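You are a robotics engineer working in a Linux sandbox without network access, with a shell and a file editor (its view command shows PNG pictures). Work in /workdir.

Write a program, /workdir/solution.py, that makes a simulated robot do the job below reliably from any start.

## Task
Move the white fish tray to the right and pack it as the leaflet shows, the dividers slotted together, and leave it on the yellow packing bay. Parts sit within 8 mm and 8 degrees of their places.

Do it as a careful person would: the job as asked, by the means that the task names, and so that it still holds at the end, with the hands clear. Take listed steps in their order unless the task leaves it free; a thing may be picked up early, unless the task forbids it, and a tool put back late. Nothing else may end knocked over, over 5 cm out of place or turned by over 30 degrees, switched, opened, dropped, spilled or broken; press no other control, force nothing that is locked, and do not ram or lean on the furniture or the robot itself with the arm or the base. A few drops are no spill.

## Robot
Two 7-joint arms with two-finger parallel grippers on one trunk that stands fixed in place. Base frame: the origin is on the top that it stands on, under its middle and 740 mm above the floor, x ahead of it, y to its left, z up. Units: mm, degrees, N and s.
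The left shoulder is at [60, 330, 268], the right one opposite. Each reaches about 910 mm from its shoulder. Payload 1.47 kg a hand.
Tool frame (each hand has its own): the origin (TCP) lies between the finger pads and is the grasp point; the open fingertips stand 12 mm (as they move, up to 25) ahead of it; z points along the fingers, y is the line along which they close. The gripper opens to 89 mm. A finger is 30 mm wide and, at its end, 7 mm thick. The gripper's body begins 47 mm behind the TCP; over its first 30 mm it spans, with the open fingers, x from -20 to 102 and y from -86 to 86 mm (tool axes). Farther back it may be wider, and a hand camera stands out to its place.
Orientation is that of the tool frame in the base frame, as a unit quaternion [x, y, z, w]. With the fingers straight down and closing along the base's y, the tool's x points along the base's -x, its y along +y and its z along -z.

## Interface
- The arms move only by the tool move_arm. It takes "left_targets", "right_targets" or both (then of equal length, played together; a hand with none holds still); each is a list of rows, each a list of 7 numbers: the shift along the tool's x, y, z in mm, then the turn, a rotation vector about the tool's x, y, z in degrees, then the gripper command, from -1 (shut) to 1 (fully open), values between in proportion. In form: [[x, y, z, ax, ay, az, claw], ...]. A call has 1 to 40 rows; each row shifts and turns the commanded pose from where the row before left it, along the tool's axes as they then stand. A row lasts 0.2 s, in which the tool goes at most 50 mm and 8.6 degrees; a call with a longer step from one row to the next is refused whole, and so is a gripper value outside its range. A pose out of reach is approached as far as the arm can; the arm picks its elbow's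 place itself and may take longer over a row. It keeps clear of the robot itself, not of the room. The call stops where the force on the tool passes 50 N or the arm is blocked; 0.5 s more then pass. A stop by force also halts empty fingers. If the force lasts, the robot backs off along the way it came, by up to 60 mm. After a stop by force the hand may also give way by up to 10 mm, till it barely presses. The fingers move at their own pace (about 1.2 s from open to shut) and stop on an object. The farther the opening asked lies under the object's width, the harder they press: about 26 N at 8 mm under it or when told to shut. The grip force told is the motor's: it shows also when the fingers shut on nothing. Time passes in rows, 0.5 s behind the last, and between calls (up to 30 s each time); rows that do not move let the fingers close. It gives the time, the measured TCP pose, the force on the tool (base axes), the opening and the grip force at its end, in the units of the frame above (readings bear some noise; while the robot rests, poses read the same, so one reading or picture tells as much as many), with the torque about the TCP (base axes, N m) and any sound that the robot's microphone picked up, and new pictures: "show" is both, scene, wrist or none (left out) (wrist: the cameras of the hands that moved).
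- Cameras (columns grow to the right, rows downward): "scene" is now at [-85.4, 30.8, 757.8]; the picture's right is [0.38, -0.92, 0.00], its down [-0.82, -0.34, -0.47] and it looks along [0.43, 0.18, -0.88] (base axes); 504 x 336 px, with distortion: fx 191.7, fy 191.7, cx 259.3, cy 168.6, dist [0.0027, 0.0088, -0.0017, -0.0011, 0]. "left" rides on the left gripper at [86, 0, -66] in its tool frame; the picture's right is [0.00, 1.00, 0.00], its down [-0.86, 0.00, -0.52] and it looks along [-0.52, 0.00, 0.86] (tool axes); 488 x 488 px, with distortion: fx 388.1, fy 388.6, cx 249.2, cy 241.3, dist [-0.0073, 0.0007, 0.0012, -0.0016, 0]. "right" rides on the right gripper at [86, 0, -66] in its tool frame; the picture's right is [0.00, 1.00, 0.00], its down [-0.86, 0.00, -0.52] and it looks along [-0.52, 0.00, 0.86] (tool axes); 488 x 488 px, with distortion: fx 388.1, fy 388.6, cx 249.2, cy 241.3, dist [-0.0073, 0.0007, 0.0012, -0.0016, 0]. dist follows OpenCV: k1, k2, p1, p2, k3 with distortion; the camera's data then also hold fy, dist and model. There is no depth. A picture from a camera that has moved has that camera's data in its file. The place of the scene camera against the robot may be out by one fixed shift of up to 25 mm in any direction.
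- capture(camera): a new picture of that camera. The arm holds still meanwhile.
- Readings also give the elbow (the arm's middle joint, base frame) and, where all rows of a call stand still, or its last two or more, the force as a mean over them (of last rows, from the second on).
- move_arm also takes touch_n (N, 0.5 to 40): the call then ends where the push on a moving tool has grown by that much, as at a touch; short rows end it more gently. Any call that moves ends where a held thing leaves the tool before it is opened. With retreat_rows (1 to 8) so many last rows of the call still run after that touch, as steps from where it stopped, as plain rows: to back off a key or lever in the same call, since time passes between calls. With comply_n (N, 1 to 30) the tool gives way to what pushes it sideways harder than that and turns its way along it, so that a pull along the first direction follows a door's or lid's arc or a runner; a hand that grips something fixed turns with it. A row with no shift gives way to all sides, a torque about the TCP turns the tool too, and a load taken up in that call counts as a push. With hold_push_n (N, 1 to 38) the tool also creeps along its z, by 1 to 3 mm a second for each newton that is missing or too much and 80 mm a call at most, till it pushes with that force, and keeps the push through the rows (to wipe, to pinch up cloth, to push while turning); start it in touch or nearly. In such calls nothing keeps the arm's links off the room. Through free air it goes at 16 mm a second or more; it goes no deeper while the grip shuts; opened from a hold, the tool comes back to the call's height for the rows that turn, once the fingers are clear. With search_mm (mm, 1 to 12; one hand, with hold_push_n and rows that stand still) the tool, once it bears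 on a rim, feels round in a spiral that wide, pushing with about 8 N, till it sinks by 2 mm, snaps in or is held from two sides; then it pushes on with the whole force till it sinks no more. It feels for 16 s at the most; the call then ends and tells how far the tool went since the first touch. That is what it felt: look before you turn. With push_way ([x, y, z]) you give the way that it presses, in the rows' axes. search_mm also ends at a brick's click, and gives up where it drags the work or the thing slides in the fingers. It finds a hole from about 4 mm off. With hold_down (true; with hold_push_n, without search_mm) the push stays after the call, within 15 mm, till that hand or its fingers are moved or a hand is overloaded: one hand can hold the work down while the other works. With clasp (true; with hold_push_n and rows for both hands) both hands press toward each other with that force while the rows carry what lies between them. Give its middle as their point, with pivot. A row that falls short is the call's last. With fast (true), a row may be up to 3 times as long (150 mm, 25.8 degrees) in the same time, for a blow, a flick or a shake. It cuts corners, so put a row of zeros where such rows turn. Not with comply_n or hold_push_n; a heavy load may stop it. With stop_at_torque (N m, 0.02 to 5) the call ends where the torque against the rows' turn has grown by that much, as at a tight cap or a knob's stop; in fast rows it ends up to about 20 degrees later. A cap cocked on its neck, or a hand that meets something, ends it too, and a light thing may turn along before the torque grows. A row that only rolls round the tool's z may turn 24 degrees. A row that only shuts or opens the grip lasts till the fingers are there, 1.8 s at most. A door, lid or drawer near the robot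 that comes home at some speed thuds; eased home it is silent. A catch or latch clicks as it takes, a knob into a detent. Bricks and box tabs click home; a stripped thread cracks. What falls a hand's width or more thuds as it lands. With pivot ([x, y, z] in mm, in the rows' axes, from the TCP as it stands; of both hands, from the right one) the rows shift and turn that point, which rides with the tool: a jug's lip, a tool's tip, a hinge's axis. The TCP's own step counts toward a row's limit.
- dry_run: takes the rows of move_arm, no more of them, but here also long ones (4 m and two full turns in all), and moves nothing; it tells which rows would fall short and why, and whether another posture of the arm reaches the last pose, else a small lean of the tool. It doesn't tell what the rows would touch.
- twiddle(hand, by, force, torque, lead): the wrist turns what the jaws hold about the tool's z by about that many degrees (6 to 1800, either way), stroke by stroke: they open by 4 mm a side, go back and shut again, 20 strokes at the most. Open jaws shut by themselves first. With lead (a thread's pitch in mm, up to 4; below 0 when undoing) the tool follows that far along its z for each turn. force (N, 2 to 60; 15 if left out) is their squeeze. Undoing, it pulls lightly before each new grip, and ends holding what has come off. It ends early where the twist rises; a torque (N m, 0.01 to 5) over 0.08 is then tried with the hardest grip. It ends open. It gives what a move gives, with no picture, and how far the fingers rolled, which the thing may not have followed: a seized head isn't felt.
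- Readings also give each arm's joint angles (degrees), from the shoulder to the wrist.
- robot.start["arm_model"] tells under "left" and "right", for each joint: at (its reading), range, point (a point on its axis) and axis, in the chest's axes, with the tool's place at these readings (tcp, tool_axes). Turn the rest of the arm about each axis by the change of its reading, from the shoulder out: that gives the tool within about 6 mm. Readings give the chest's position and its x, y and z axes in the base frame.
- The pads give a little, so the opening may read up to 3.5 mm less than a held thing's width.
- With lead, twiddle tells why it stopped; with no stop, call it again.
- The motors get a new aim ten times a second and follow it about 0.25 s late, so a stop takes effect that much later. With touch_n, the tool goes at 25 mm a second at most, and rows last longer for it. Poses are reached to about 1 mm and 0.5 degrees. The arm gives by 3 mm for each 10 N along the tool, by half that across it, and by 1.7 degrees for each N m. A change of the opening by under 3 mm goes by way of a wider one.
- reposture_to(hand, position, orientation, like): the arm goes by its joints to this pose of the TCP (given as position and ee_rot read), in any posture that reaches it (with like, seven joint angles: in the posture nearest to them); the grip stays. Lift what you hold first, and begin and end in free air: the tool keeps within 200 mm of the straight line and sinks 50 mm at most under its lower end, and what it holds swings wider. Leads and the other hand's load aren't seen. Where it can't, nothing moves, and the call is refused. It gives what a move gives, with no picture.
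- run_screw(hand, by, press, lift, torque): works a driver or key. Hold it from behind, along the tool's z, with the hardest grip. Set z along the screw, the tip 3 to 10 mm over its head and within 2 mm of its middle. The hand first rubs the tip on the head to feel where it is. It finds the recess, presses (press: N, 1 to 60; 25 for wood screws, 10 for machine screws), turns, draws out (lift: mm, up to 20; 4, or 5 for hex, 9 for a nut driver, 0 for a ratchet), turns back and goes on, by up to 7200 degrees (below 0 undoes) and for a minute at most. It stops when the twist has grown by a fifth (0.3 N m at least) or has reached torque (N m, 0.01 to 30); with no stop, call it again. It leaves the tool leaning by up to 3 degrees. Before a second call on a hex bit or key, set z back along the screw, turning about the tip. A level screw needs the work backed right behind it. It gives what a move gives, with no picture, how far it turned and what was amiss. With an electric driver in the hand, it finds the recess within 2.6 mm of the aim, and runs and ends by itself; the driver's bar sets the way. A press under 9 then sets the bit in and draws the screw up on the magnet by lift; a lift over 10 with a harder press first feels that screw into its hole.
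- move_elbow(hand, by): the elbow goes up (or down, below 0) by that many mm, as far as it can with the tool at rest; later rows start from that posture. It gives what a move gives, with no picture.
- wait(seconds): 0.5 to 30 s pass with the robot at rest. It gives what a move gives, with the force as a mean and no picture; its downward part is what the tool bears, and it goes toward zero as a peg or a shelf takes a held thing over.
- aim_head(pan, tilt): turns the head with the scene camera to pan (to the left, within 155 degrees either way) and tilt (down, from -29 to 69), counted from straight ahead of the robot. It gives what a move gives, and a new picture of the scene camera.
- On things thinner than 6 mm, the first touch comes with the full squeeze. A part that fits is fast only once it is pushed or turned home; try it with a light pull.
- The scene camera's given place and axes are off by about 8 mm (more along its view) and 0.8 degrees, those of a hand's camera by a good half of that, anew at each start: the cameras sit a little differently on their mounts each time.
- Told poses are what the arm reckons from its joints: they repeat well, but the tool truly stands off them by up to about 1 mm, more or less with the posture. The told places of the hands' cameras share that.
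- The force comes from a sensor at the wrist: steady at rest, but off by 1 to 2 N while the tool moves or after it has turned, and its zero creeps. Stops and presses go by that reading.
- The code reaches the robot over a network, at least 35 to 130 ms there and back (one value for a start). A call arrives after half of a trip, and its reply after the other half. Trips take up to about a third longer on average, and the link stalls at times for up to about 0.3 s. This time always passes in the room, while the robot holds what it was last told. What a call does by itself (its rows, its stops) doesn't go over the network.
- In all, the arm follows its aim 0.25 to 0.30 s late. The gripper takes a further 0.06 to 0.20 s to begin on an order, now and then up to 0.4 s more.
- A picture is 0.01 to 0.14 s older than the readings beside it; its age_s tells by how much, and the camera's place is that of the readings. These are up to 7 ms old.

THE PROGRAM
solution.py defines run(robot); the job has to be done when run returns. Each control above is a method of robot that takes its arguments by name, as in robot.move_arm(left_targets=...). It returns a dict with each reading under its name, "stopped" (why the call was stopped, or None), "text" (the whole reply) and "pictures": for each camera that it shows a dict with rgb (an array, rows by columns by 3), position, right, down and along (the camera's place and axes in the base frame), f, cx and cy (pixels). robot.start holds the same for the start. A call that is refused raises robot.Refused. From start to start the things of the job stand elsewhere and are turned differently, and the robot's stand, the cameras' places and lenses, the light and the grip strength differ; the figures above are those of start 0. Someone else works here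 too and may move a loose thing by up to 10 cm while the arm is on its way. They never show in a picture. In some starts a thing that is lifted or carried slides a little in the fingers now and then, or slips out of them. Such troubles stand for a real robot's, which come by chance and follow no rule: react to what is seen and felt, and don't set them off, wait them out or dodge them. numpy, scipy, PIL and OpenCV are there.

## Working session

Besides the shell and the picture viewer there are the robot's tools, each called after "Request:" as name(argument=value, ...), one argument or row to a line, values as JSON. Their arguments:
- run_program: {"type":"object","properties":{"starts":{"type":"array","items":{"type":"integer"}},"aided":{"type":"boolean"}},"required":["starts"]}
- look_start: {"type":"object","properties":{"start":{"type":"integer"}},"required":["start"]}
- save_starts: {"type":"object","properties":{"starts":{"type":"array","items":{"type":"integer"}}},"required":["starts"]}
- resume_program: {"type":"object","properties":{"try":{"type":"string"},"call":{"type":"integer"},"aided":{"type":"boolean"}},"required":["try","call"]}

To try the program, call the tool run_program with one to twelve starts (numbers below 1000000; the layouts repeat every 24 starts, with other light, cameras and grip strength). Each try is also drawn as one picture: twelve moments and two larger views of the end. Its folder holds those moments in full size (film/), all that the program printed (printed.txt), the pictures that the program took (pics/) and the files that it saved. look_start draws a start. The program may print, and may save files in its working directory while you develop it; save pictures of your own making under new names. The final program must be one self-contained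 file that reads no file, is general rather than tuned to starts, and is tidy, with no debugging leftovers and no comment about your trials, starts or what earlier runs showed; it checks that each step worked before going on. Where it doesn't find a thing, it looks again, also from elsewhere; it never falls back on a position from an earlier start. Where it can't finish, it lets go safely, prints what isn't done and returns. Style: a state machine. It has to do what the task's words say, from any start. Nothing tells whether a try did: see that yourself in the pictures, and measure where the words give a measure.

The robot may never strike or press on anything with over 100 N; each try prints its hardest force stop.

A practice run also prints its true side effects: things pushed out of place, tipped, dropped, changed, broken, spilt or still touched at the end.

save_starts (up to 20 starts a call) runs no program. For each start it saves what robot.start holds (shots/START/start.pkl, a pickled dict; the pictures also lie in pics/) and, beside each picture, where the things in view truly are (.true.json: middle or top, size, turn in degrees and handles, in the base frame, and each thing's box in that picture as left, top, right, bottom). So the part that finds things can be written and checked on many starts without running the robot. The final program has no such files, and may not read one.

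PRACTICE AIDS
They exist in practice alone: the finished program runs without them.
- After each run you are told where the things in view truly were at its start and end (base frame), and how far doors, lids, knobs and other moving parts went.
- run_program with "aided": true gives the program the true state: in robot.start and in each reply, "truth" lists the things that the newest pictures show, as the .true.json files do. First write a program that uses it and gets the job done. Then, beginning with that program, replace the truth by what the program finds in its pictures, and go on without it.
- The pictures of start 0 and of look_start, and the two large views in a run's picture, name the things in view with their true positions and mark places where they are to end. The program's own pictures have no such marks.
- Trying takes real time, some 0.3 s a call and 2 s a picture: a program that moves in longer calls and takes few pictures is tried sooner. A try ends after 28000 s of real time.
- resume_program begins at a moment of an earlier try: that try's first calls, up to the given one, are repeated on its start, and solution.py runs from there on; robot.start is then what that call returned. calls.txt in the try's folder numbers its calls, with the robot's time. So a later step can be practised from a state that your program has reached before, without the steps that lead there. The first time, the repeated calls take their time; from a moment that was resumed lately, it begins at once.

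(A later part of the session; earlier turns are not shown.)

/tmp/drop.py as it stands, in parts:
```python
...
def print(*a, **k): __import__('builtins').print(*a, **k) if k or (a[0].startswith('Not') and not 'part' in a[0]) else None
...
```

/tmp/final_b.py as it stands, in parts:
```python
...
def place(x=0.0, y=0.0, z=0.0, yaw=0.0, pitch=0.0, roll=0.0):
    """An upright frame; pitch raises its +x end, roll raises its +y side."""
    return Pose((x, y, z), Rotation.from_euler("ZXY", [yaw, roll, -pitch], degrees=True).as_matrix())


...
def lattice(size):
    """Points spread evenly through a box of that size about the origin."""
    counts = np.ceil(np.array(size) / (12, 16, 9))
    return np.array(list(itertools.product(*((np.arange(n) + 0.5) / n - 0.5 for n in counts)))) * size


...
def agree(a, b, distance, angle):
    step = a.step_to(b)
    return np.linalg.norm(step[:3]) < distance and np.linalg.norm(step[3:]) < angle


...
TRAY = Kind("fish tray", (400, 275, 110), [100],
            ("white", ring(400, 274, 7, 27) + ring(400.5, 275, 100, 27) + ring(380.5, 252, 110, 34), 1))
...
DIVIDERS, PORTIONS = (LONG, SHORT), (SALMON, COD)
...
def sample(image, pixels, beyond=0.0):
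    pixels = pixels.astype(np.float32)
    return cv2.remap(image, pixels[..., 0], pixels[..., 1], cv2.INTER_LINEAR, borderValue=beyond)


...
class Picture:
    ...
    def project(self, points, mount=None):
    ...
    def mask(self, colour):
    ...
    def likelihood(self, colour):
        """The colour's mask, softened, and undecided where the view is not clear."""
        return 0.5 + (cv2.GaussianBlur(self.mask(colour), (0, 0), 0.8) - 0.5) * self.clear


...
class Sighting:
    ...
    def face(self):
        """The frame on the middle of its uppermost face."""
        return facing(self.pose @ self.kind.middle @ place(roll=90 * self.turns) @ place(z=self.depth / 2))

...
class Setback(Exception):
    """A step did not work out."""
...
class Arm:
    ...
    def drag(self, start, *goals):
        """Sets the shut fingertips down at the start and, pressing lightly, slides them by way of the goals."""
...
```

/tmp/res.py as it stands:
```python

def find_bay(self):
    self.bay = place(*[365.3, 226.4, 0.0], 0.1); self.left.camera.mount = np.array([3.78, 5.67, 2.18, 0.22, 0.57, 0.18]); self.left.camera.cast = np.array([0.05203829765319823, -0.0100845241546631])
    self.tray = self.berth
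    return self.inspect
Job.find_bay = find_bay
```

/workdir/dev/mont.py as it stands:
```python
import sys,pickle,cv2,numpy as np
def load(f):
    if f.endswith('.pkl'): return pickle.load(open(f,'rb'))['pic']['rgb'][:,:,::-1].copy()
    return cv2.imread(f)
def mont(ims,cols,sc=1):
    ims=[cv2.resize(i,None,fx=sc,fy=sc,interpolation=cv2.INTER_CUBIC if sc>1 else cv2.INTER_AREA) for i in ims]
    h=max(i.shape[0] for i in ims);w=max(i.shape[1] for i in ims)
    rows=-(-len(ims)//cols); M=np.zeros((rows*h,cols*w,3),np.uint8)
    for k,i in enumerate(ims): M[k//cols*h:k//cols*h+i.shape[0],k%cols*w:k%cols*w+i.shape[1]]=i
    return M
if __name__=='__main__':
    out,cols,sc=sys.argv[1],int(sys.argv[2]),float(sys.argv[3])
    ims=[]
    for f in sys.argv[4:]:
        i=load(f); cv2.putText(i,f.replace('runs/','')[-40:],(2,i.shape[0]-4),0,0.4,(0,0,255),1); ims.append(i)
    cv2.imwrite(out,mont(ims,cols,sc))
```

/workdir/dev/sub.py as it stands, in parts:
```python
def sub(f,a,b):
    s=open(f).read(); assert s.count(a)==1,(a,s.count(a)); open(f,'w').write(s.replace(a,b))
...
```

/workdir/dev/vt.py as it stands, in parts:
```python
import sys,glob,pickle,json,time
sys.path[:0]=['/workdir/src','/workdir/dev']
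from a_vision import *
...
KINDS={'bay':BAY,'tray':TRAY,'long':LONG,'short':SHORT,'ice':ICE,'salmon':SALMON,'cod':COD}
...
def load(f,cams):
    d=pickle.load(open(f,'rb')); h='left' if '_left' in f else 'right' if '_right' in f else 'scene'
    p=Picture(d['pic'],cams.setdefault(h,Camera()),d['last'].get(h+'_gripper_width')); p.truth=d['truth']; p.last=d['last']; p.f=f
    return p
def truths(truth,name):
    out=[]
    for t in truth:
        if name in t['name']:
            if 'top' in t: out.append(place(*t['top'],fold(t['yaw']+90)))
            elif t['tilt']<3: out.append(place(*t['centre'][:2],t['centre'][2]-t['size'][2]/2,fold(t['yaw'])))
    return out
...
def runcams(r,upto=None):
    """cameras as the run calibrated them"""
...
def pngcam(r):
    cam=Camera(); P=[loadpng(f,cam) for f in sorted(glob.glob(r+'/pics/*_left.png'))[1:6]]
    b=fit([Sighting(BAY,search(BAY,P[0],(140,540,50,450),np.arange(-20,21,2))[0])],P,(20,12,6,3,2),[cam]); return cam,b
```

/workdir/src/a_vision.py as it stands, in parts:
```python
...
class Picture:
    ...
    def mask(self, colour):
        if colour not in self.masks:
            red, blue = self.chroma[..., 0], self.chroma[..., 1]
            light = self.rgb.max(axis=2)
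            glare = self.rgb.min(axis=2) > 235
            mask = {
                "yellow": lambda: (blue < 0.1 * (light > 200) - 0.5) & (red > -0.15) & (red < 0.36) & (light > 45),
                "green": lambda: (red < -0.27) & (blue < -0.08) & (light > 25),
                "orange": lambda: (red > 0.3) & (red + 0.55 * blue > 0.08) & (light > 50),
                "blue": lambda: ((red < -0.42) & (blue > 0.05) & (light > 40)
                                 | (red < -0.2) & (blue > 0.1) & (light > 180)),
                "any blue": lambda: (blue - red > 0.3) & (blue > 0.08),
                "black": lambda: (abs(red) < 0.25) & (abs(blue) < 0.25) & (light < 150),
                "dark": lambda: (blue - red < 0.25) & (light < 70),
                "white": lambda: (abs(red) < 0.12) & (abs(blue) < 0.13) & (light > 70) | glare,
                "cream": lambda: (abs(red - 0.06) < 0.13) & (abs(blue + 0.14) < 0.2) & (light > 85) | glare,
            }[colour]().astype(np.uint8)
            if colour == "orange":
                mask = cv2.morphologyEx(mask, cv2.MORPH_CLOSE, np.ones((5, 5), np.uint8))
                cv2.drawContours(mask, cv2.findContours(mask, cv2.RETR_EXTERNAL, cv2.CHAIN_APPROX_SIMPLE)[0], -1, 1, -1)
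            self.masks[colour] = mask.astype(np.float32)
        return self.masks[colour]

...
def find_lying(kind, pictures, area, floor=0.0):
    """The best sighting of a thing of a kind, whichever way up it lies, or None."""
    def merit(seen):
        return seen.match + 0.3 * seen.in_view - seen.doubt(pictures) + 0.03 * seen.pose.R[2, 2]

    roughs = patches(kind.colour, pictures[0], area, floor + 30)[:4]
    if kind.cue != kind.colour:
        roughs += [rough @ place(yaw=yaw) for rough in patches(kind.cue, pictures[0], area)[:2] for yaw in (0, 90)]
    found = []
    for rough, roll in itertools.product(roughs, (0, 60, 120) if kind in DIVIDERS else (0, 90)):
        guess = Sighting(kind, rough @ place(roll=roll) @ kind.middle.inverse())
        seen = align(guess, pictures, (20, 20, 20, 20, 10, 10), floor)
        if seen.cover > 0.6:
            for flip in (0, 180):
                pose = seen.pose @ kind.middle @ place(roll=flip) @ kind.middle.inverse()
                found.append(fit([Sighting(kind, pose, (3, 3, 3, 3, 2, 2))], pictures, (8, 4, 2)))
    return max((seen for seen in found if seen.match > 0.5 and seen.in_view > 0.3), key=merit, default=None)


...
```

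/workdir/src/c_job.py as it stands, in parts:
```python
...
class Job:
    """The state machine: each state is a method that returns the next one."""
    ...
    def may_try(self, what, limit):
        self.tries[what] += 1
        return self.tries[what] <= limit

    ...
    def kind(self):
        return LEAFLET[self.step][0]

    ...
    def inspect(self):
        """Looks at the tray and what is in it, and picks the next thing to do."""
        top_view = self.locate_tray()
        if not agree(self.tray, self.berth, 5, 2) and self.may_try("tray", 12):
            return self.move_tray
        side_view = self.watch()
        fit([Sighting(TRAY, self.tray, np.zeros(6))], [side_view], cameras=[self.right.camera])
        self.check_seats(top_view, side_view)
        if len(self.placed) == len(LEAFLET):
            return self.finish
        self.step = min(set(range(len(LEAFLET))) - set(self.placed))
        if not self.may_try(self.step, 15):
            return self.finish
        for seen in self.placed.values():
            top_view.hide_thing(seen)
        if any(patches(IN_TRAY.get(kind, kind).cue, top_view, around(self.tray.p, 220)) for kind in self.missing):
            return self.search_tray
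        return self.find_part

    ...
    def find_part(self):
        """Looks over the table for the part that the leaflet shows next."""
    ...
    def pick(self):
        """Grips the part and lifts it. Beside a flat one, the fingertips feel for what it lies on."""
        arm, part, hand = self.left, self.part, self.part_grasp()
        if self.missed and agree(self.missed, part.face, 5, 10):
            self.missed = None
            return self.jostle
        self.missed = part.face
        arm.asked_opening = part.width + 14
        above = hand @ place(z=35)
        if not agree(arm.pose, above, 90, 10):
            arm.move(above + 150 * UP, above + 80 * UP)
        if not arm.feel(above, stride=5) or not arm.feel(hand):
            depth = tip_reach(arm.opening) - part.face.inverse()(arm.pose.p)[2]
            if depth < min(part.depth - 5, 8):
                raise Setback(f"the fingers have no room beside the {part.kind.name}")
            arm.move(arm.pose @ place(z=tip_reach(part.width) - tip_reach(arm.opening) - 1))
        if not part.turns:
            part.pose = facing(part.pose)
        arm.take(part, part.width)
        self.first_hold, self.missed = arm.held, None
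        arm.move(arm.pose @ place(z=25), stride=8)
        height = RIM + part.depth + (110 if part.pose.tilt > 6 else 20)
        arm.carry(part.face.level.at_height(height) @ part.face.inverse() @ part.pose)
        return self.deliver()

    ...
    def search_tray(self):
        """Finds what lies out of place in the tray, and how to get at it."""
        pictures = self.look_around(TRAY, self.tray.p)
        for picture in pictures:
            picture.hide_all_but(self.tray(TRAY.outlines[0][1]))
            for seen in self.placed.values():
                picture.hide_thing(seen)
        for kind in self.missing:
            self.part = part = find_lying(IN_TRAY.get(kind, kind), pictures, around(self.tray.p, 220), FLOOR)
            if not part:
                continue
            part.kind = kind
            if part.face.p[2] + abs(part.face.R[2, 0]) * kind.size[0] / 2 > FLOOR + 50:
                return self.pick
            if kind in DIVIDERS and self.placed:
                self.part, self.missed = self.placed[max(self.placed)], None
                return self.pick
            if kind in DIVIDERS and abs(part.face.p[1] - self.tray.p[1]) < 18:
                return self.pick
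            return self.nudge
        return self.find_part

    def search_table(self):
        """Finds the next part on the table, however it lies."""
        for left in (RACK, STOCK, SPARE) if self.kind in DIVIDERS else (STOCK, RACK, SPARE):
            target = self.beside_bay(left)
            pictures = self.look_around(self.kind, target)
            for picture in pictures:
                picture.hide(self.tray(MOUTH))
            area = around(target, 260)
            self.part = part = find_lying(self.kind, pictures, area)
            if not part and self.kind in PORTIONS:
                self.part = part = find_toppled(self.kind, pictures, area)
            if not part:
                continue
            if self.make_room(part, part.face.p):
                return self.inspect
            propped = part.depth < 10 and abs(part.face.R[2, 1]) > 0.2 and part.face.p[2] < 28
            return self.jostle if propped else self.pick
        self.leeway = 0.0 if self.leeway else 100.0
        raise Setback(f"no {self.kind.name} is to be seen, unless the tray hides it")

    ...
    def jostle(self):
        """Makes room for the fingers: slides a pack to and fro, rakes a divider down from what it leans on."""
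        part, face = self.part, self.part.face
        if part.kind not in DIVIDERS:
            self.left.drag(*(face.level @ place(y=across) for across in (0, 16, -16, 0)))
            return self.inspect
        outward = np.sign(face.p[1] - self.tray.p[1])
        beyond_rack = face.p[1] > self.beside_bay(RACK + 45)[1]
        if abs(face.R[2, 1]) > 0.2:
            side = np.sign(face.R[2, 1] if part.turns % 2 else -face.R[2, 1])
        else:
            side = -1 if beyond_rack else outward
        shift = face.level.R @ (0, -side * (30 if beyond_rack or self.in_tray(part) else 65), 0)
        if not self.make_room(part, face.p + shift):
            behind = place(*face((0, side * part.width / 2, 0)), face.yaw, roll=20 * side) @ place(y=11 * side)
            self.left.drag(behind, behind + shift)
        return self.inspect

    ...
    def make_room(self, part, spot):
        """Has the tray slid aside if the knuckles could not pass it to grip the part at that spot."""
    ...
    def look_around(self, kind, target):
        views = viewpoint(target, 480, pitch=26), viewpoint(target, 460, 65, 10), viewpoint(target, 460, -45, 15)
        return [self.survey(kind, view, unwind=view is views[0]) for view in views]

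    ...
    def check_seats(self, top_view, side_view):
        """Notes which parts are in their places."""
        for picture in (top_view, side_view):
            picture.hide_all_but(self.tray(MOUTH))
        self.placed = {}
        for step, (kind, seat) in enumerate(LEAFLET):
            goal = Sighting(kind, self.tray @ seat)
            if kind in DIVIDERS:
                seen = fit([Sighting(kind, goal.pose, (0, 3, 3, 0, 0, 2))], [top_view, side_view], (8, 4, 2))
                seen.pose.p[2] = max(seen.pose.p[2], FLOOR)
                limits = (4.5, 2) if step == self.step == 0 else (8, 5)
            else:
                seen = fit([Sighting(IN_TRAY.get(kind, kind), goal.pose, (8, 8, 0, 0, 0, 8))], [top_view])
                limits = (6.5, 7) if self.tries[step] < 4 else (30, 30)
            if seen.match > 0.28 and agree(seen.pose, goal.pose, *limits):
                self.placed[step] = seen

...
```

View /tmp/e.png

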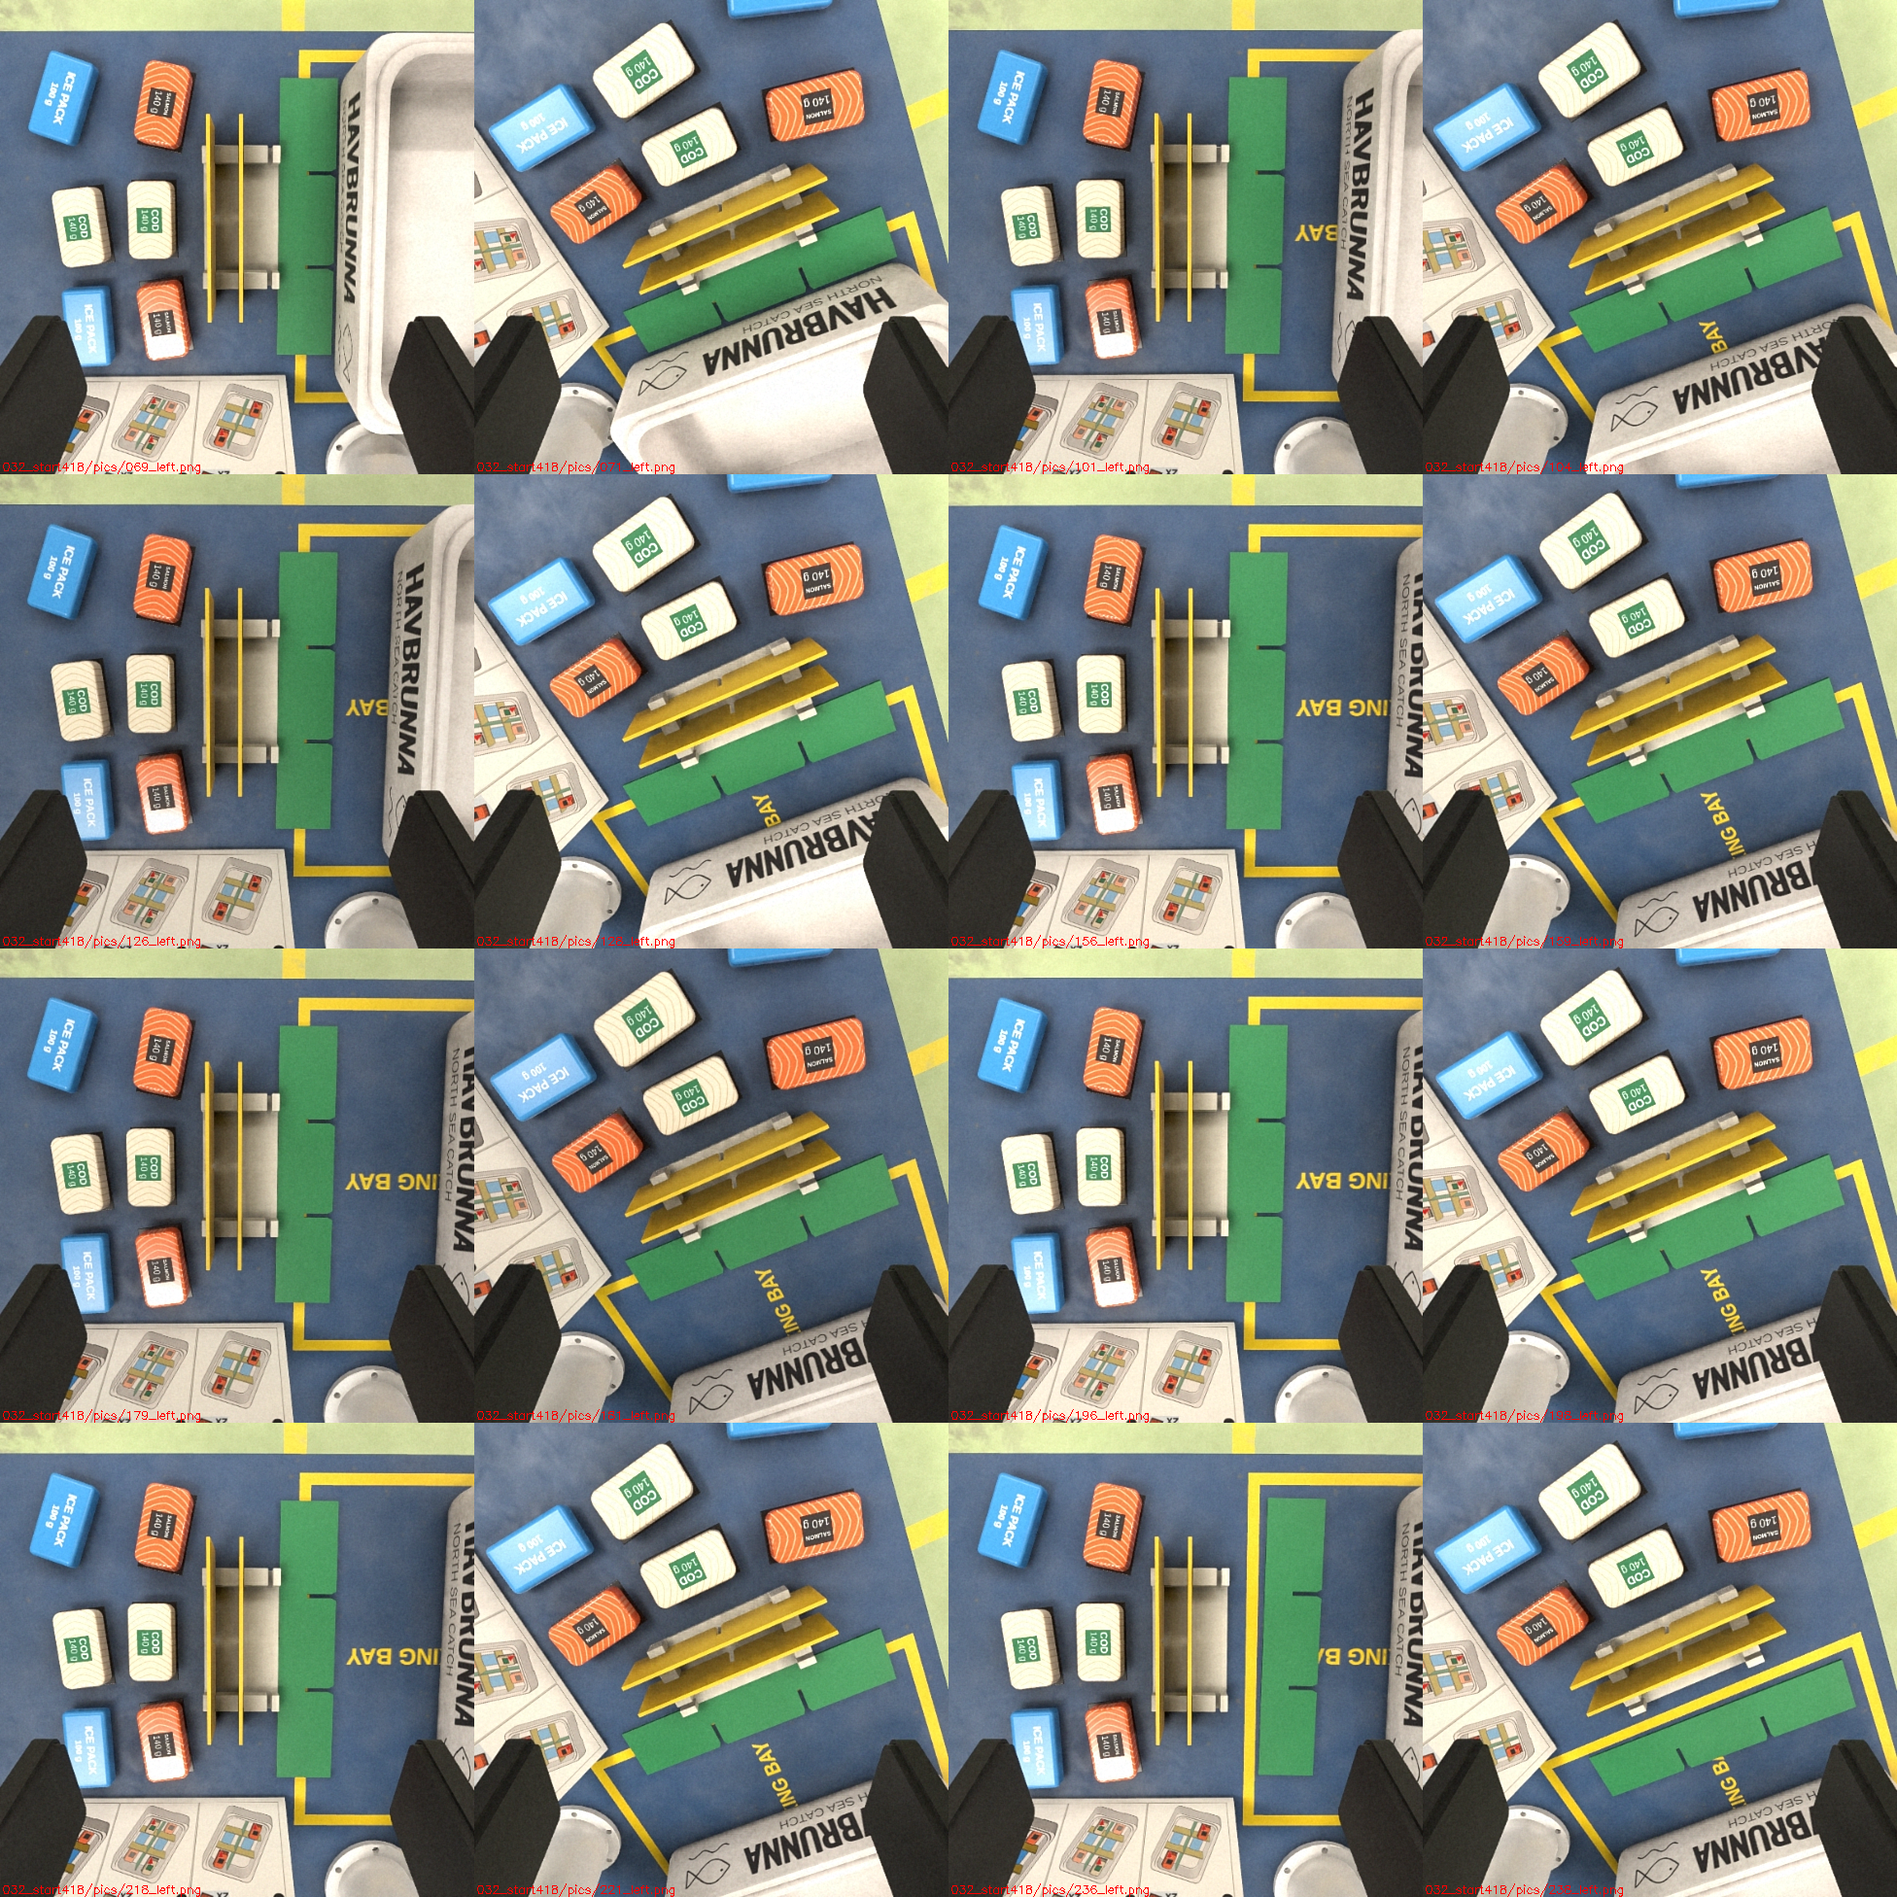

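```bash
cd /workdir && cat dev/sub.py mk.sh src/z_dev.py; sed -n 170,235p runs/032_start418/calls.txt | tr '\n' ';'
```

```text
def sub(f,a,b):
    s=open(f).read(); assert s.count(a)==1,(a,s.count(a)); open(f,'w').write(s.replace(a,b))
A,B,C,Z='src/a_vision.py','src/b_arm.py','src/c_job.py','src/z_dev.py'
#!/bin/sh
cd /workdir; if [ "$1" = final ]; then cat src/a_vision.py src/b_arm.py src/c_job.py > solution.py; else cat src/a_vision.py src/b_arm.py src/c_job.py src/z_dev.py $1 > solution.py; fi; python3 -m py_compile solution.py


# ================= development wrapper (not part of the final program)
import pickle, traceback, time as _time
np.set_printoptions(precision=1, suppress=True, linewidth=220)
_log = open('log.txt', 'w')
def log(*a): print(*a, file=_log, flush=True)
def _pp(p):
    y, r, q = Rotation.from_matrix(p.R).as_euler('ZXY', degrees=True); return str(np.r_[p.p, y, -q, r])
class _Robot:
    def __init__(s, r): s.r = r; s.start = r.start; s.Refused = r.Refused; s.n = 0; s.k = 0; s.last = r.start; s.truth = None; s.state = ''; s.known = {}
    def __getattr__(s, name):
        def call(**kw):
            s.n += 1
            try: r = getattr(s.r, name)(**kw)
            except s.r.Refused as e:
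                log(f'  #{s.n} {name} REFUSED', e); raise
            if name == 'capture':
                s.k += 1; s.truth = r.get('truth'); c = kw['camera']; f = f'snap{s.k:03d}_{c}_{s.state}.pkl'
                pickle.dump({'pic': r['pictures'][c], 'truth': s.truth, 'last': {k: v for k, v in s.last.items() if k != 'pictures'}}, open(f, 'wb'))
                log(f'  #{s.n} {f}')
                for t in s.truth or []:
                    if 'centre' in t:
                        v = np.r_[t['centre'], (t['yaw'] + 45) % 180 - 45, t['tilt']]; K = s.known.setdefault(t['name'], [])
                        if not any(abs(v - k).max() < 1.5 for k in K[-3:]): K.append(v); log('        TRUE', t['name'], v)
            elif name != 'dry_run':
                s.last = r; h = kw.get('hand') or ('left' if 'left_targets' in kw else 'right')
                p = Pose(r[h + '_position'], Rotation.from_quat(r[h + '_ee_rot']).as_matrix() * FLIP)
                log(f'  #{s.n}', name[:4], h[0], len(kw.get(h + '_targets', [])), {k: v for k, v in kw.items() if k.endswith('_n')} or '', r['clock'], _pp(p), 'F', np.array(r[h + '_wrist_force']), 'w', r[h + '_gripper_width'], r[h + '_grip_force'], 'j', np.round(r[h + '_joint angles']).astype(int), ('STOP ' + r['stopped']) if r['stopped'] else '', {k: v for k, v in r.items() if 'sound' in k or 'heard' in k} or '')
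            r = dict(r); r.pop('truth', None)
            return r
        return call
_fit = fit
def fit(sightings, pictures, *a, **k):
    g = [s.pose for s in sightings]; out = _fit(sightings, pictures, *a, **k)
    for s, g in zip(sightings, g):
        e = ''; c = s.pose((0, 0, s.kind.size[2] / 2))
        ts = [t for t in _R.truth or [] if s.kind.name in t['name']]
        if ts:
            t = min(ts, key=lambda t: np.linalg.norm(c - t.get('centre', t.get('top'))))
            e = 'ERR ' + str(np.r_[c - t.get('centre', t.get('top')), (s.pose.yaw - t['yaw'] + (0 if 'top' in t else 90)) % 180 - 90])
        log('      fit', s.kind.name, _pp(s.pose), 'step', g.step_to(s.pose), 'match %.2f view %.2f' % (s.match, s.in_view), e, 'cover %.2f' % s.cover if s.cover else '')
    for c in (a[1] if len(a) > 1 else k.get('cameras', ())): log('      mount', np.round(c.mount, 2).tolist())
    return out
_find_lying = find_lying
def find_lying(kind, pictures, *area):
    global fit
    keep, fit = fit, _fit
    try: s = _find_lying(kind, pictures, *area)
    finally: fit = keep
    log('      LYING', kind.name, s and (_pp(s.pose @ kind.middle), 'tilt %.0f turns %d face tilt %.0f m %.2f' % (s.pose.tilt, s.turns, s.face.tilt, s.match)))
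    return s
def _wrap(name):
    f = getattr(Job, name)
    def g(self):
        _R.state = name; log('STATE', name, 'step', self.step, 'cpu %.0f' % _time.process_time())
        try: return f(self)
        except Exception as e:
            log('SETBACK' if isinstance(e, Setback) else traceback.format_exc(), e); raise
    g.__name__ = name; setattr(Job, name, g)
_names = list(vars(Job))
for _n in _names[_names.index('prepare'):_names.index('finish') + 1]: _wrap(_n)
def run(robot):
    global _R
    _R = _Robot(robot); Job(_R).run()
170 308.4 s move_arm;171 309.5 s move_arm;172 310.4 s move_arm;173 311.8 s move_arm;174 313.4 s move_arm;175 315.0 s move_arm;176 317.0 s move_arm;177 319.6 s reposture_to;178 322.4 s move_arm;179 322.5 s capture;180 325.4 s move_arm;181 325.5 s capture;182 328.6 s reposture_to;183 328.6 s capture;184 331.2 s move_arm;185 331.3 s capture;186 335.9 s move_arm;187 336.0 s capture;188 342.4 s move_arm;189 348.9 s move_arm;190 350.0 s move_arm;191 357.8 s move_arm;192 359.2 s move_arm;193 361.4 s move_arm;194 364.0 s move_arm;195 364.1 s capture;196 364.2 s capture;197 367.3 s reposture_to;198 367.4 s capture;199 370.8 s move_arm;200 370.9 s capture;201 374.7 s move_arm;202 374.8 s capture;203 380.4 s move_arm;204 384.4 s move_arm;205 387.4 s move_arm;206 388.7 s move_arm;207 389.5 s move_arm;208 391.1 s move_arm;209 392.5 s move_arm;210 395.1 s move_arm;211 397.7 s reposture_to;212 404.5 s move_arm;213 407.5 s move_arm;214 410.5 s move_arm;215 412.1 s move_arm;216 414.4 s move_arm;217 415.8 s move_arm;218 417.2 s move_arm;219 419.1 s reposture_to;220 421.9 s move_arm;221 422.7 s move_arm;222 431.2 s move_arm;223 432.4 s move_arm;224 433.4 s move_arm;225 434.8 s move_arm;226 436.2 s move_arm;227 437.8 s move_arm;228 440.4 s reposture_to;229 442.6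 s move_arm;230 442.6 s capture;231 445.1 s move_arm;232 449.5 s move_arm;233 450.4 s move_arm;234 450.4 s capture;235 454.9 s move_arm;
```

```bash
cd /workdir && cat > /tmp/p1.py <<'E'
import sys; sys.path[:0]=['/workdir/dev']
from sub import *
sub(A,'glare = self.rgb.min(axis=2) > 235','glare = self.rgb.min(axis=2) > np.where(light > 247, 195, 235)')
sub(A,'if seen.cover > 0.6:\n            for flip','if seen.cover > 0.5:\n            for flip')
sub(C,'''        if self.missed and agree(self.missed, part.face, 5, 10):
            self.missed = None
            return self.jostle''','''        if self.missed and agree(self.missed, part.face, 5, 10):
            return self.jostle''')
sub(C,'''        if part.kind not in DIVIDERS:
            self.left.drag(*(''','''        if part.kind not in DIVIDERS:
            self.missed = None
            self.left.drag(*(''')
sub(C,'''        if not self.make_room(part, face.p + shift):
''','''        if not self.make_room(part, face.p + shift):
            self.missed = None
''')
sub(C,'self.may_try(self.step, 15)','self.may_try(self.step, 20)')
sub(C,'''        self.leeway = 0.0 if self.leeway else 100.0
''','''        self.leeway = 100.0 if self.may_try(("uncover", self.step), 1) else 0.0
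        if not self.may_try(("search", self.step), 4):
            return self.finish
''')
sub(C,'''        pictures = self.look_around(TRAY, self.tray.p)
''','''        self.tries["amend", self.step] += 1
        pictures = self.look_around(TRAY, self.tray.p)
''')
sub(C,'limits = (6.5, 7) if self.tries[step] < 4 else (30, 30)','limits = (6.5, 7) if self.tries["amend", step] < 6 else (30, 30)')
E
python3 /tmp/p1.py && cat > dev/mkres2.py <<'E'
"""usage: mkres2.py run [extra python in find_bay] -> a build that knows an unaided run's bay and camera mount"""
import sys,os; sys.path[:0]=['/workdir/dev']
from vt import *
r='runs/'+sys.argv[1]; c,b=pngcam(r); b=b.pose
open('/tmp/res.py','w').write(f'''
def find_bay(self):
    self.bay = place(*{b.p.tolist()}, {b.yaw}); self.left.camera.mount = np.array({c.mount.tolist()}); self.left.camera.cast = np.array({c.cast.tolist()})
    self.tray = self.berth
    {sys.argv[2] if len(sys.argv)>2 else ''}
    return self.inspect
Job.find_bay = find_bay
''')
os.system('./mk.sh /tmp/res.py')
E
python3 dev/mkres2.py 032_start418 'self.fallen.add(LONG); del LEAFLET[1:]'; sed -n 44,64p runs/032_start418/calls.txt | tr '\n' ';'
```

```text
44 76.5 s move_arm;45 77.9 s move_arm;46 79.7 s move_arm;47 80.7 s move_arm;48 83.7 s reposture_to;49 86.1 s move_arm;50 86.2 s capture;51 89.5 s move_arm;52 89.5 s capture;53 91.6 s reposture_to;54 91.7 s capture;55 94.3 s move_arm;56 94.3 s capture;57 98.2 s move_arm;58 98.2 s capture;59 103.2 s move_arm;60 103.3 s capture;61 105.8 s move_arm;62 108.8 s move_arm;63 108.9 s capture;64 113.4 s move_arm;
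```

```bash
cd /workdir && cat > /tmp/p2.py <<'E'
import sys; sys.path[:0]=['/workdir/dev']
from sub import *
sub(C,'''        self.leeway = 100.0 if self.may_try(("uncover", self.step), 1) else 0.0
        if not self.may_try(("search", self.step), 4):
            return self.finish
        raise Setback(f"no {self.kind.name} is to be seen, unless the tray hides it")
''','''        if self.may_try(("uncover", self.step), 1):
            self.leeway = 100.0
            raise Setback(f"no {self.kind.name} is to be seen, unless the tray hides it")
        self.leeway = 0.0
        self.fallen.discard(self.kind)
        raise Setback(f"no {self.kind.name} is to be seen")
''')
E
python3 /tmp/p2.py; python3 dev/mkres2.py 032_start418 'self.fallen.add(LONG); del LEAFLET[1:]'; head -48 runs/032_start418/calls.txt | tr '\n' ';'
```

```text
1 1.6 s move_arm;2 2.8 s move_arm;3 6.1 s reposture_to;4 9.3 s reposture_to;5 11.8 s move_arm;6 11.9 s capture;7 15.3 s move_arm;8 15.3 s capture;9 17.5 s move_arm;10 17.6 s capture;11 21.2 s move_arm;12 21.3 s capture;13 23.7 s move_arm;14 23.8 s capture;15 28.0 s move_arm;16 28.1 s capture;17 30.8 s move_arm;18 34.0 s move_arm;19 34.8 s move_arm;20 35.6 s move_arm;21 35.7 s capture;22 40.1 s move_arm;23 40.2 s capture;24 41.6 s move_arm;25 43.1 s move_arm;26 45.3 s move_arm;27 46.9 s move_arm;28 50.5 s move_arm;29 50.5 s capture;30 52.6 s move_arm;31 52.7 s capture;32 54.4 s move_arm;33 56.2 s move_arm;34 58.8 s move_arm;35 61.2 s move_arm;36 61.2 s capture;37 61.4 s capture;38 65.5 s reposture_to;39 65.5 s capture;40 68.3 s move_arm;41 68.4 s capture;42 71.9 s move_arm;43 74.9 s move_arm;44 76.5 s move_arm;45 77.9 s move_arm;46 79.7 s move_arm;47 80.7 s move_arm;48 83.7 s reposture_to;
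```

Request:
resume_program(
  try="032_start418",
  call=48,
  aided=true,
)

```text
start 418: the program ran to its end; ended at 539 s after 253 calls; force stops 0; side effects: none; picture: runs/033_start418/film.png
truly, at the start (base frame, mm): yellow packing bay top [365.0, 275.0, 0.0], turned 90.0 degrees; white fish tray middle [332.0, 53.0, 55.0], turned -164.0 degrees; long divider middle [380.0, 450.0, 35.0], turned 176.0 degrees; short divider middle [385.0, 505.0, 41.0], turned -180.0 degrees; short divider middle [385.0, 539.0, 41.0], turned -180.0 degrees; salmon portion middle [517.0, 596.0, 15.0], turned 168.0 degrees; cod portion middle [375.0, 697.0, 15.0], turned -173.0 degrees; small ice pack middle [526.0, 715.0, 12.0], turned 161.0 degrees; salmon portion middle [260.0, 600.0, 15.0], turned -172.0 degrees; cod portion middle [383.0, 613.0, 15.0], turned -180.0 degrees; small ice pack middle [250.0, 695.0, 12.0], turned -177.0 degrees; leaflet middle [85.0, 658.0, 133.0], turned 91.0 degrees
truly, at the end (base frame, mm): yellow packing bay top [365.0, 275.0, 0.0], turned 90.0 degrees; white fish tray middle [365.0, 276.0, 55.0], turned 180.0 degrees; long divider middle [366.0, 275.0, 56.0], turned -180.0 degrees; short divider middle [385.0, 505.0, 41.0], turned -180.0 degrees; short divider middle [385.0, 539.0, 41.0], turned -180.0 degrees; salmon portion middle [517.0, 596.0, 15.0], turned 168.0 degrees; cod portion middle [375.0, 697.0, 15.0], turned -173.0 degrees; small ice pack middle [526.0, 715.0, 12.0], turned 161.0 degrees; salmon portion middle [260.0, 600.0, 15.0], turned -172.0 degrees; cod portion middle [383.0, 613.0, 15.0], turned -180.0 degrees; small ice pack middle [250.0, 695.0, 12.0], turned -177.0 degrees
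pick: the fingers have no room beside the long divider
```

```bash
cd /workdir && grep -v -E "snap|      fit" runs/033_start418/log.txt | sed 's/ j \[[^]]*\]//' | awk '/STATE (pick|jostle)/{p=1} /STATE (inspect|recover|hand_over)/{p=0} p||/STATE|LYING|TRUE long/' | cut -c1-220 | head -120
```

```text
STATE prepare step 0 cpu 1
STATE inspect step 0 cpu 1
        TRUE long divider [381. 424.   2.   0.  90.]
STATE move_tray step 0 cpu 1
STATE inspect step 0 cpu 1
STATE find_part step 0 cpu 2
STATE search_table step 0 cpu 2
      LYING long divider None
      LYING long divider ('[ 380.3  436.7   15.5   -0.1 -179.6  -53.2]', 'tilt 127 turns 1 face tilt 37 m 0.60')
STATE inspect step 0 cpu 9
STATE move_tray step 0 cpu 9
STATE inspect step 0 cpu 10
STATE find_part step 0 cpu 10
STATE search_table step 0 cpu 10
      LYING long divider ('[378.8 423.2   4.8 174.7 174.5  85.3]', 'tilt 95 turns 3 face tilt 5 m 0.90')
STATE inspect step 0 cpu 14
STATE move_tray step 0 cpu 14
STATE inspect step 0 cpu 15
STATE find_part step 0 cpu 15
STATE search_table step 0 cpu 15
      LYING long divider ('[379.3 423.    2.  176.9 176.8  86.4]', 'tilt 94 turns 3 face tilt 4 m 0.94')
STATE pick step 0 cpu 19
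  #99 move l 9  238.8 [413.8 421.7 122.    0.2  -0.2  -0.2] F [-0.2  0.1  0. ] w 84.4 0.2  
  #100 move l 16 {'touch_n': 4.0} 242.6 [414.2 423.5  42.2   0.1  -0.1  -0.2] F [ 0.   0.1 -0.2] w 84.4 0.0  
  #101 move l 12 {'touch_n': 4.0} 245.2 [414.  423.4  19.8   0.1   0.3   0.1] F [-0.1 -0.6  1.8] w 84.8 0.0 STOP stopped in row 10 (left hand): the force on the tool changed by as much as was asked; the commanded pose no
  #102 move l 9 {'touch_n': 4.0} 246.6 [413.6 424.2  19.7   0.2   0.3   0.5] F [-0.6 -0.4  2.1] w 84.8 0.6 STOP stopped in row 4 (left hand): the force on the tool changed by as much as was asked; the commanded pose now 
SETBACK the fingers have no room beside the long divider
STATE recover step 0 cpu 19
STATE inspect step 0 cpu 19
STATE find_part step 0 cpu 19
STATE search_table step 0 cpu 19
      LYING long divider ('[ 379.4  422.9    4.    -2.7 -177.2  -85.8]', 'tilt 94 turns 1 face tilt 4 m 0.92')
STATE pick step 0 cpu 23
STATE jostle step 0 cpu 23
STATE inspect step 0 cpu 23
STATE move_tray step 0 cpu 23
STATE inspect step 0 cpu 23
STATE find_part step 0 cpu 23
STATE search_table step 0 cpu 23
      LYING long divider ('[ 378.9  423.     4.2   -2.5 -177.4  -85.8]', 'tilt 94 turns 1 face tilt 4 m 0.89')
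STATE pick step 0 cpu 27
STATE jostle step 0 cpu 27
  #145 move l 11  322.1 [377.  414.5 157.9  -0.1  -0.4  19.8] F [-0.2  0.   0.1] w 0.0 21.5  
  #146 move l 30 {'touch_n': 4.0} 328.6 [380.9 460.5  30.2   0.1   0.1  19.9] F [-0.5 -0.8  2. ] w 0.0 21.8 STOP stopped in row 30 (left hand): the force on the tool changed by as much as was asked; the commanded pose no
  #147 move l 7 {'touch_n': 4.0} 329.6 [380.8 460.5  30.2   0.1   0.1  19.9] F [-0.2  0.1  1.4] w 0.0 21.7 STOP stopped in row 2 (left hand): the force on the tool changed by as much as was asked; the commanded pose now 
  #148 move l 36 {'hold_push_n': 4, 'touch_n': 15} 337.4 [381.9 394.6  28.1   0.3   0.2  20.1] F [0.5 1.1 4. ] w 0.0 22.1  
  #149 move l 4  338.8 [381.6 383.2  56.3   0.2   0.3  20. ] F [ 0.  -0.3  0. ] w 0.0 21.5  
  #150 move l 8  341.0 [380.9 383.4 200.1   0.3   0.2  20. ] F [ 0.2 -0.2 -0.2] w 0.0 22.2  
STATE inspect step 0 cpu 27
        TRUE long divider [382. 372.   2.   0.  90.]
STATE find_part step 0 cpu 27
STATE search_table step 0 cpu 27
      LYING long divider ('[ 380.   371.3    3.4   -4.3 -175.7  -86.2]', 'tilt 94 turns 1 face tilt 4 m 0.96')
STATE pick step 0 cpu 31
  #160 move l 9  358.6 [414.2 370.3 124.4   0.1  -0.   -0.3] F [ 0.2 -0.1  0. ] w 84.0 0.1  
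  #161 move l 17 {'touch_n': 4.0} 362.6 [414.4 371.8  44.7   0.1  -0.2   0. ] F [0.2 0.  0.2] w 84.0 0.0  
  #162 move l 12 {'touch_n': 4.0} 365.6 [416.4 370.2  14.1  -0.3   0.2   0.1] F [-0.4  0.2  2. ] w 84.0 0.5 STOP stopped in row 12 (left hand): the force on the tool changed by as much as was asked; the commanded pose no
  #163 move l 4 {'touch_n': 4.0} 366.8 [416.1 370.4  14.1  -0.3   0.2   0. ] F [ 0.1 -0.1  1.2] w 84.0 0.2 STOP stopped in row 3 (left hand): the force on the tool changed by as much as was asked; the commanded pose now 
  #164 move l 1  367.6 [415.7 370.8  17.5  -0.2   0.2   0. ] F [ 0.2  0.  -0.3] w 84.0 0.2  
  #165 move l 2  369.7 [416.4 371.   18.8  -0.3   0.2   0. ] F [-1.4  0.2  3.1] w 69.9 24.4  
  #166 move l 4  371.1 [415.7 370.8  42.7  -0.3   0.2   0. ] F [ 0.1 -0.2 -0.4] w 69.9 24.4  
  #167 move l 9  373.7 [416.7 371.9 237.3  -0.1  -0.2  -3.8] F [ 0.2  0.2 -0.4] w 69.9 24.5  
STATE hand_over step 0 cpu 31
STATE set_aside step 0 cpu 31
STATE inspect step 0 cpu 31
        TRUE long divider [366. -67.  35.   0.   0.]
STATE move_tray step 0 cpu 31
STATE inspect step 0 cpu 32
STATE find_part step 0 cpu 32
STATE search_table step 0 cpu 32
      LYING long divider None
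      LYING long divider None
      LYING long divider ('[365.6 -67.1  34.7   0.    0.2   0.1]', 'tilt 0 turns 0 face tilt 0 m 0.99')
STATE pick step 0 cpu 38
  #231 move l 9  493.4 [366.  -67.2 189.1  -0.3  -0.1  -0. ] F [ 0.3 -0.2 -0.2] w 17.6 0.1  
  #232 move l 16 {'touch_n': 4.0} 497.2 [366.5 -67.4 109.2   0.2  -0.1   0. ] F [-0.1  0.1 -0.1] w 17.6 0.0  
  #233 move l 12 {'touch_n': 4.0} 500.3 [365.2 -66.9  74.2   0.1   0.5   0.2] F [0.  0.  0.3] w 17.6 0.0  
  #234 move l 2  501.9 [365.1 -66.8  74.2   0.1   0.5   0.2] F [0.  0.  0.3] w 4.0 25.8  
  #235 move l 4  503.3 [364.9 -67.3  99.4   0.1   0.5   0.2] F [ 0.1  0.1 -0.1] w 4.0 26.0  
  #236 move l 5  505.0 [365.7 -66.9 204.6   0.1   0.2  -0.2] F [ 0.  -0.1 -0.3] w 4.0 25.8  
STATE slot_in step 0 cpu 38
  #237 move l 16  508.9 [363.3 275.7 200.1  20.1   0.4   0.2] F [ 0.1  0.  -0.2] w 4.0 25.6  
  #238 move r 14  512.3 [491.3  31.2 346.3 -61.6 -21.6  -0.1] F [ 0.1 -0.4 -0.1] w 88.8 0.0  
        TRUE long divider [365. 276. 161.  20.   0.]
  #240 move l 3  513.8 [363.8 275.  191.    9.9   0.4   0.4] F [ 0.1 -0.1  0. ] w 4.0 25.5  
  #241 move l 10 {'touch_n': 4.0} 516.5 [363.6 274.9 176.1  10.6   0.3  -0. ] F [-0.1  0.  -0.2] w 4.0 25.8  
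  #242 move l 11 {'touch_n': 4.0} 519.3 [363.3 275.2 175.6  -0.1   0.3   0.1] F [ 0.1  0.  -0.4] w 4.0 26.0  
  #243 move l 1  520.1 [364.6 275.  176.5   0.3   0.3   0.1] F [ 0.   0.  -0.4] w 4.0 25.3  
  #244 move l 40 {'touch_n': 5} 528.7 [364.3 275.1  97.2   0.3   0.3   0.1] F [ 0.2  0.  -0.1] w 4.0 26.0  
  #245 move l 3 {'touch_n': 5} 530.0 [365.6 274.9  95.    0.3   0.3   0.1] F [0.2 0.1 0.4] w 4.0 25.2 STOP stopped in row 3 (left hand): the force on the tool changed by as much as was asked; the commanded pose now lies 
  #246 move l 3 {'touch_n': 5} 531.3 [364.6 275.5  95.1   0.3   0.5   0.1] F [-0.2  0.   0.3] w 4.0 25.8 STOP stopped in row 3 (left hand): the force on the tool changed by as much as was asked; the commanded pose now li
  #247 move l 2  532.3 [364.6 275.5  94.9   0.3   0.3   0.1] F [ 0.1  0.  -0.1] w 8.0 0.1  
  #248 move l 2  533.7 [364.6 275.5  94.9   0.3   0.3   0.1] F [-0.1 -0.1 -0.2] w 22.1 0.1  
  #249 move l 4  535.1 [364.4 275.5 125.3   0.3   0.5   0.1] F [-0.1 -0.1 -0.1] w 22.1 0.2  
  #250 move l 4  536.7 [364.2 274.9 199.8   0.3   0.5   0.1] F [-0.1  0.   0. ] w 22.1 0.1  
STATE inspect step 0 cpu 38
        TRUE long divider [366. 275.  56.   0.   0.]
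STATE finish step 0 cpu 38
```

```bash
cd /workdir && cat > /tmp/t3.py <<'E'
import sys; sys.path[:0]=['/workdir/dev']
from vt import *
from multiprocessing import Pool
import collections,os
def job(r):
    out=[]
    try: cams=runcams(r)
    except Exception as e: return out
    for f in sorted(glob.glob(r+'/snap*_left_find_part.pkl'))+sorted(glob.glob(r+'/snap*_left_search_table.pkl')):
        p=load(f,cams)
        if not p.truth: continue
        for name in ('ice','salmon','cod'):
            k=KINDS[name]
            for t in truths(p.truth,name):
                if t.p[2]>5: continue
                pts=p.project((t@k.middle)(lattice(k.size)))[None]
                if sample(p.clear,pts).mean()<0.98: continue
                c=sample(p.likelihood(k.colour),pts).mean()
                out.append((name,float(c),f))
    return out
rs={}
for r in sorted(glob.glob('runs/0[123]*')):
    if os.path.exists(r+'/log.txt') and len(glob.glob(r+'/snap*find_part.pkl'))>5: rs[r.split('start')[1]]=r
print(len(rs))
with Pool(6) as P: res=sum(P.map(job,rs.values()),[])
for name in ('ice','salmon','cod'):
    v=sorted((c,f) for n,c,f in res if n==name)
    print(name,len(v),np.percentile([c for c,f in v],[0,1,5,25,50]))
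    seen=set()
    for c,f in v:
        r=f.split('/')[1]
        if r not in seen: seen.add(r); print('  ',round(c,2),f)
        if len(seen)>5: break
E
nproc; time python3 /tmp/t3.py
```

```text
2
62
ice 511 [0.11 0.55 0.8  0.89 0.94]
   0.11 runs/015_start14/snap029_left_find_part.pkl
   0.46 runs/018_start113/snap025_left_find_part.pkl
   0.55 runs/031_start310/snap040_left_find_part.pkl
   0.68 runs/031_start302/snap058_left_search_table.pkl
   0.73 runs/017_start20/snap037_left_find_part.pkl
   0.74 runs/025_start115/snap077_left_search_table.pkl
salmon 1160 [0.15 0.2  0.26 1.   1.  ]
   0.15 runs/031_start300/snap013_left_find_part.pkl
   0.17 runs/025_start123/snap019_left_find_part.pkl
   0.18 runs/017_start102/snap024_left_find_part.pkl
   0.18 runs/025_start120/snap018_left_find_part.pkl
   0.2 runs/018_start113/snap025_left_find_part.pkl
   0.2 runs/015_start14/snap024_left_find_part.pkl
cod 1450 [0.48 0.53 0.75 0.8  0.82]
   0.48 runs/029_start8/snap010_left_find_part.pkl
   0.55 runs/025_start121/snap061_left_search_table.pkl
   0.67 runs/025_start122/snap053_left_search_table.pkl
   0.73 runs/031_start306/snap028_left_find_part.pkl
   0.74 runs/017_start106/snap059_left_find_part.pkl
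   0.74 runs/016_start9/snap037_left_find_part.pkl
real	0m32.582s
user	0m55.727s
sys	0m4.122s
```

```bash
cd /workdir && cat > /tmp/t4.py <<'E'
import sys; sys.path[:0]=['/workdir/dev']
from vt import *
L=[('blue','runs/015_start14/snap029_left_find_part.pkl'),('blue','runs/018_start113/snap025_left_find_part.pkl'),('blue','runs/031_start310/snap040_left_find_part.pkl'),('blue','runs/031_start302/snap058_left_search_table.pkl'),
('orange','runs/031_start300/snap013_left_find_part.pkl'),('orange','runs/025_start123/snap019_left_find_part.pkl'),('cream','runs/029_start8/snap010_left_find_part.pkl'),('cream','runs/025_start121/snap061_left_search_table.pkl')]
ims=[]
for c,f in L:
    p=load(f,runcams(f.rsplit('/',1)[0])); ims.append(np.vstack([np.asarray(p.data['rgb'])[:,:,::-1],(p.mask(c)[...,None]*np.ones(3)*255).astype(np.uint8)]))
cv2.imwrite('/tmp/e.png',cv2.resize(np.vstack([np.hstack(ims[:4]),np.hstack(ims[4:])]),None,fx=.75,fy=.75,interpolation=cv2.INTER_AREA))
E
python3 /tmp/t4.py
```

```text
(no output)
```

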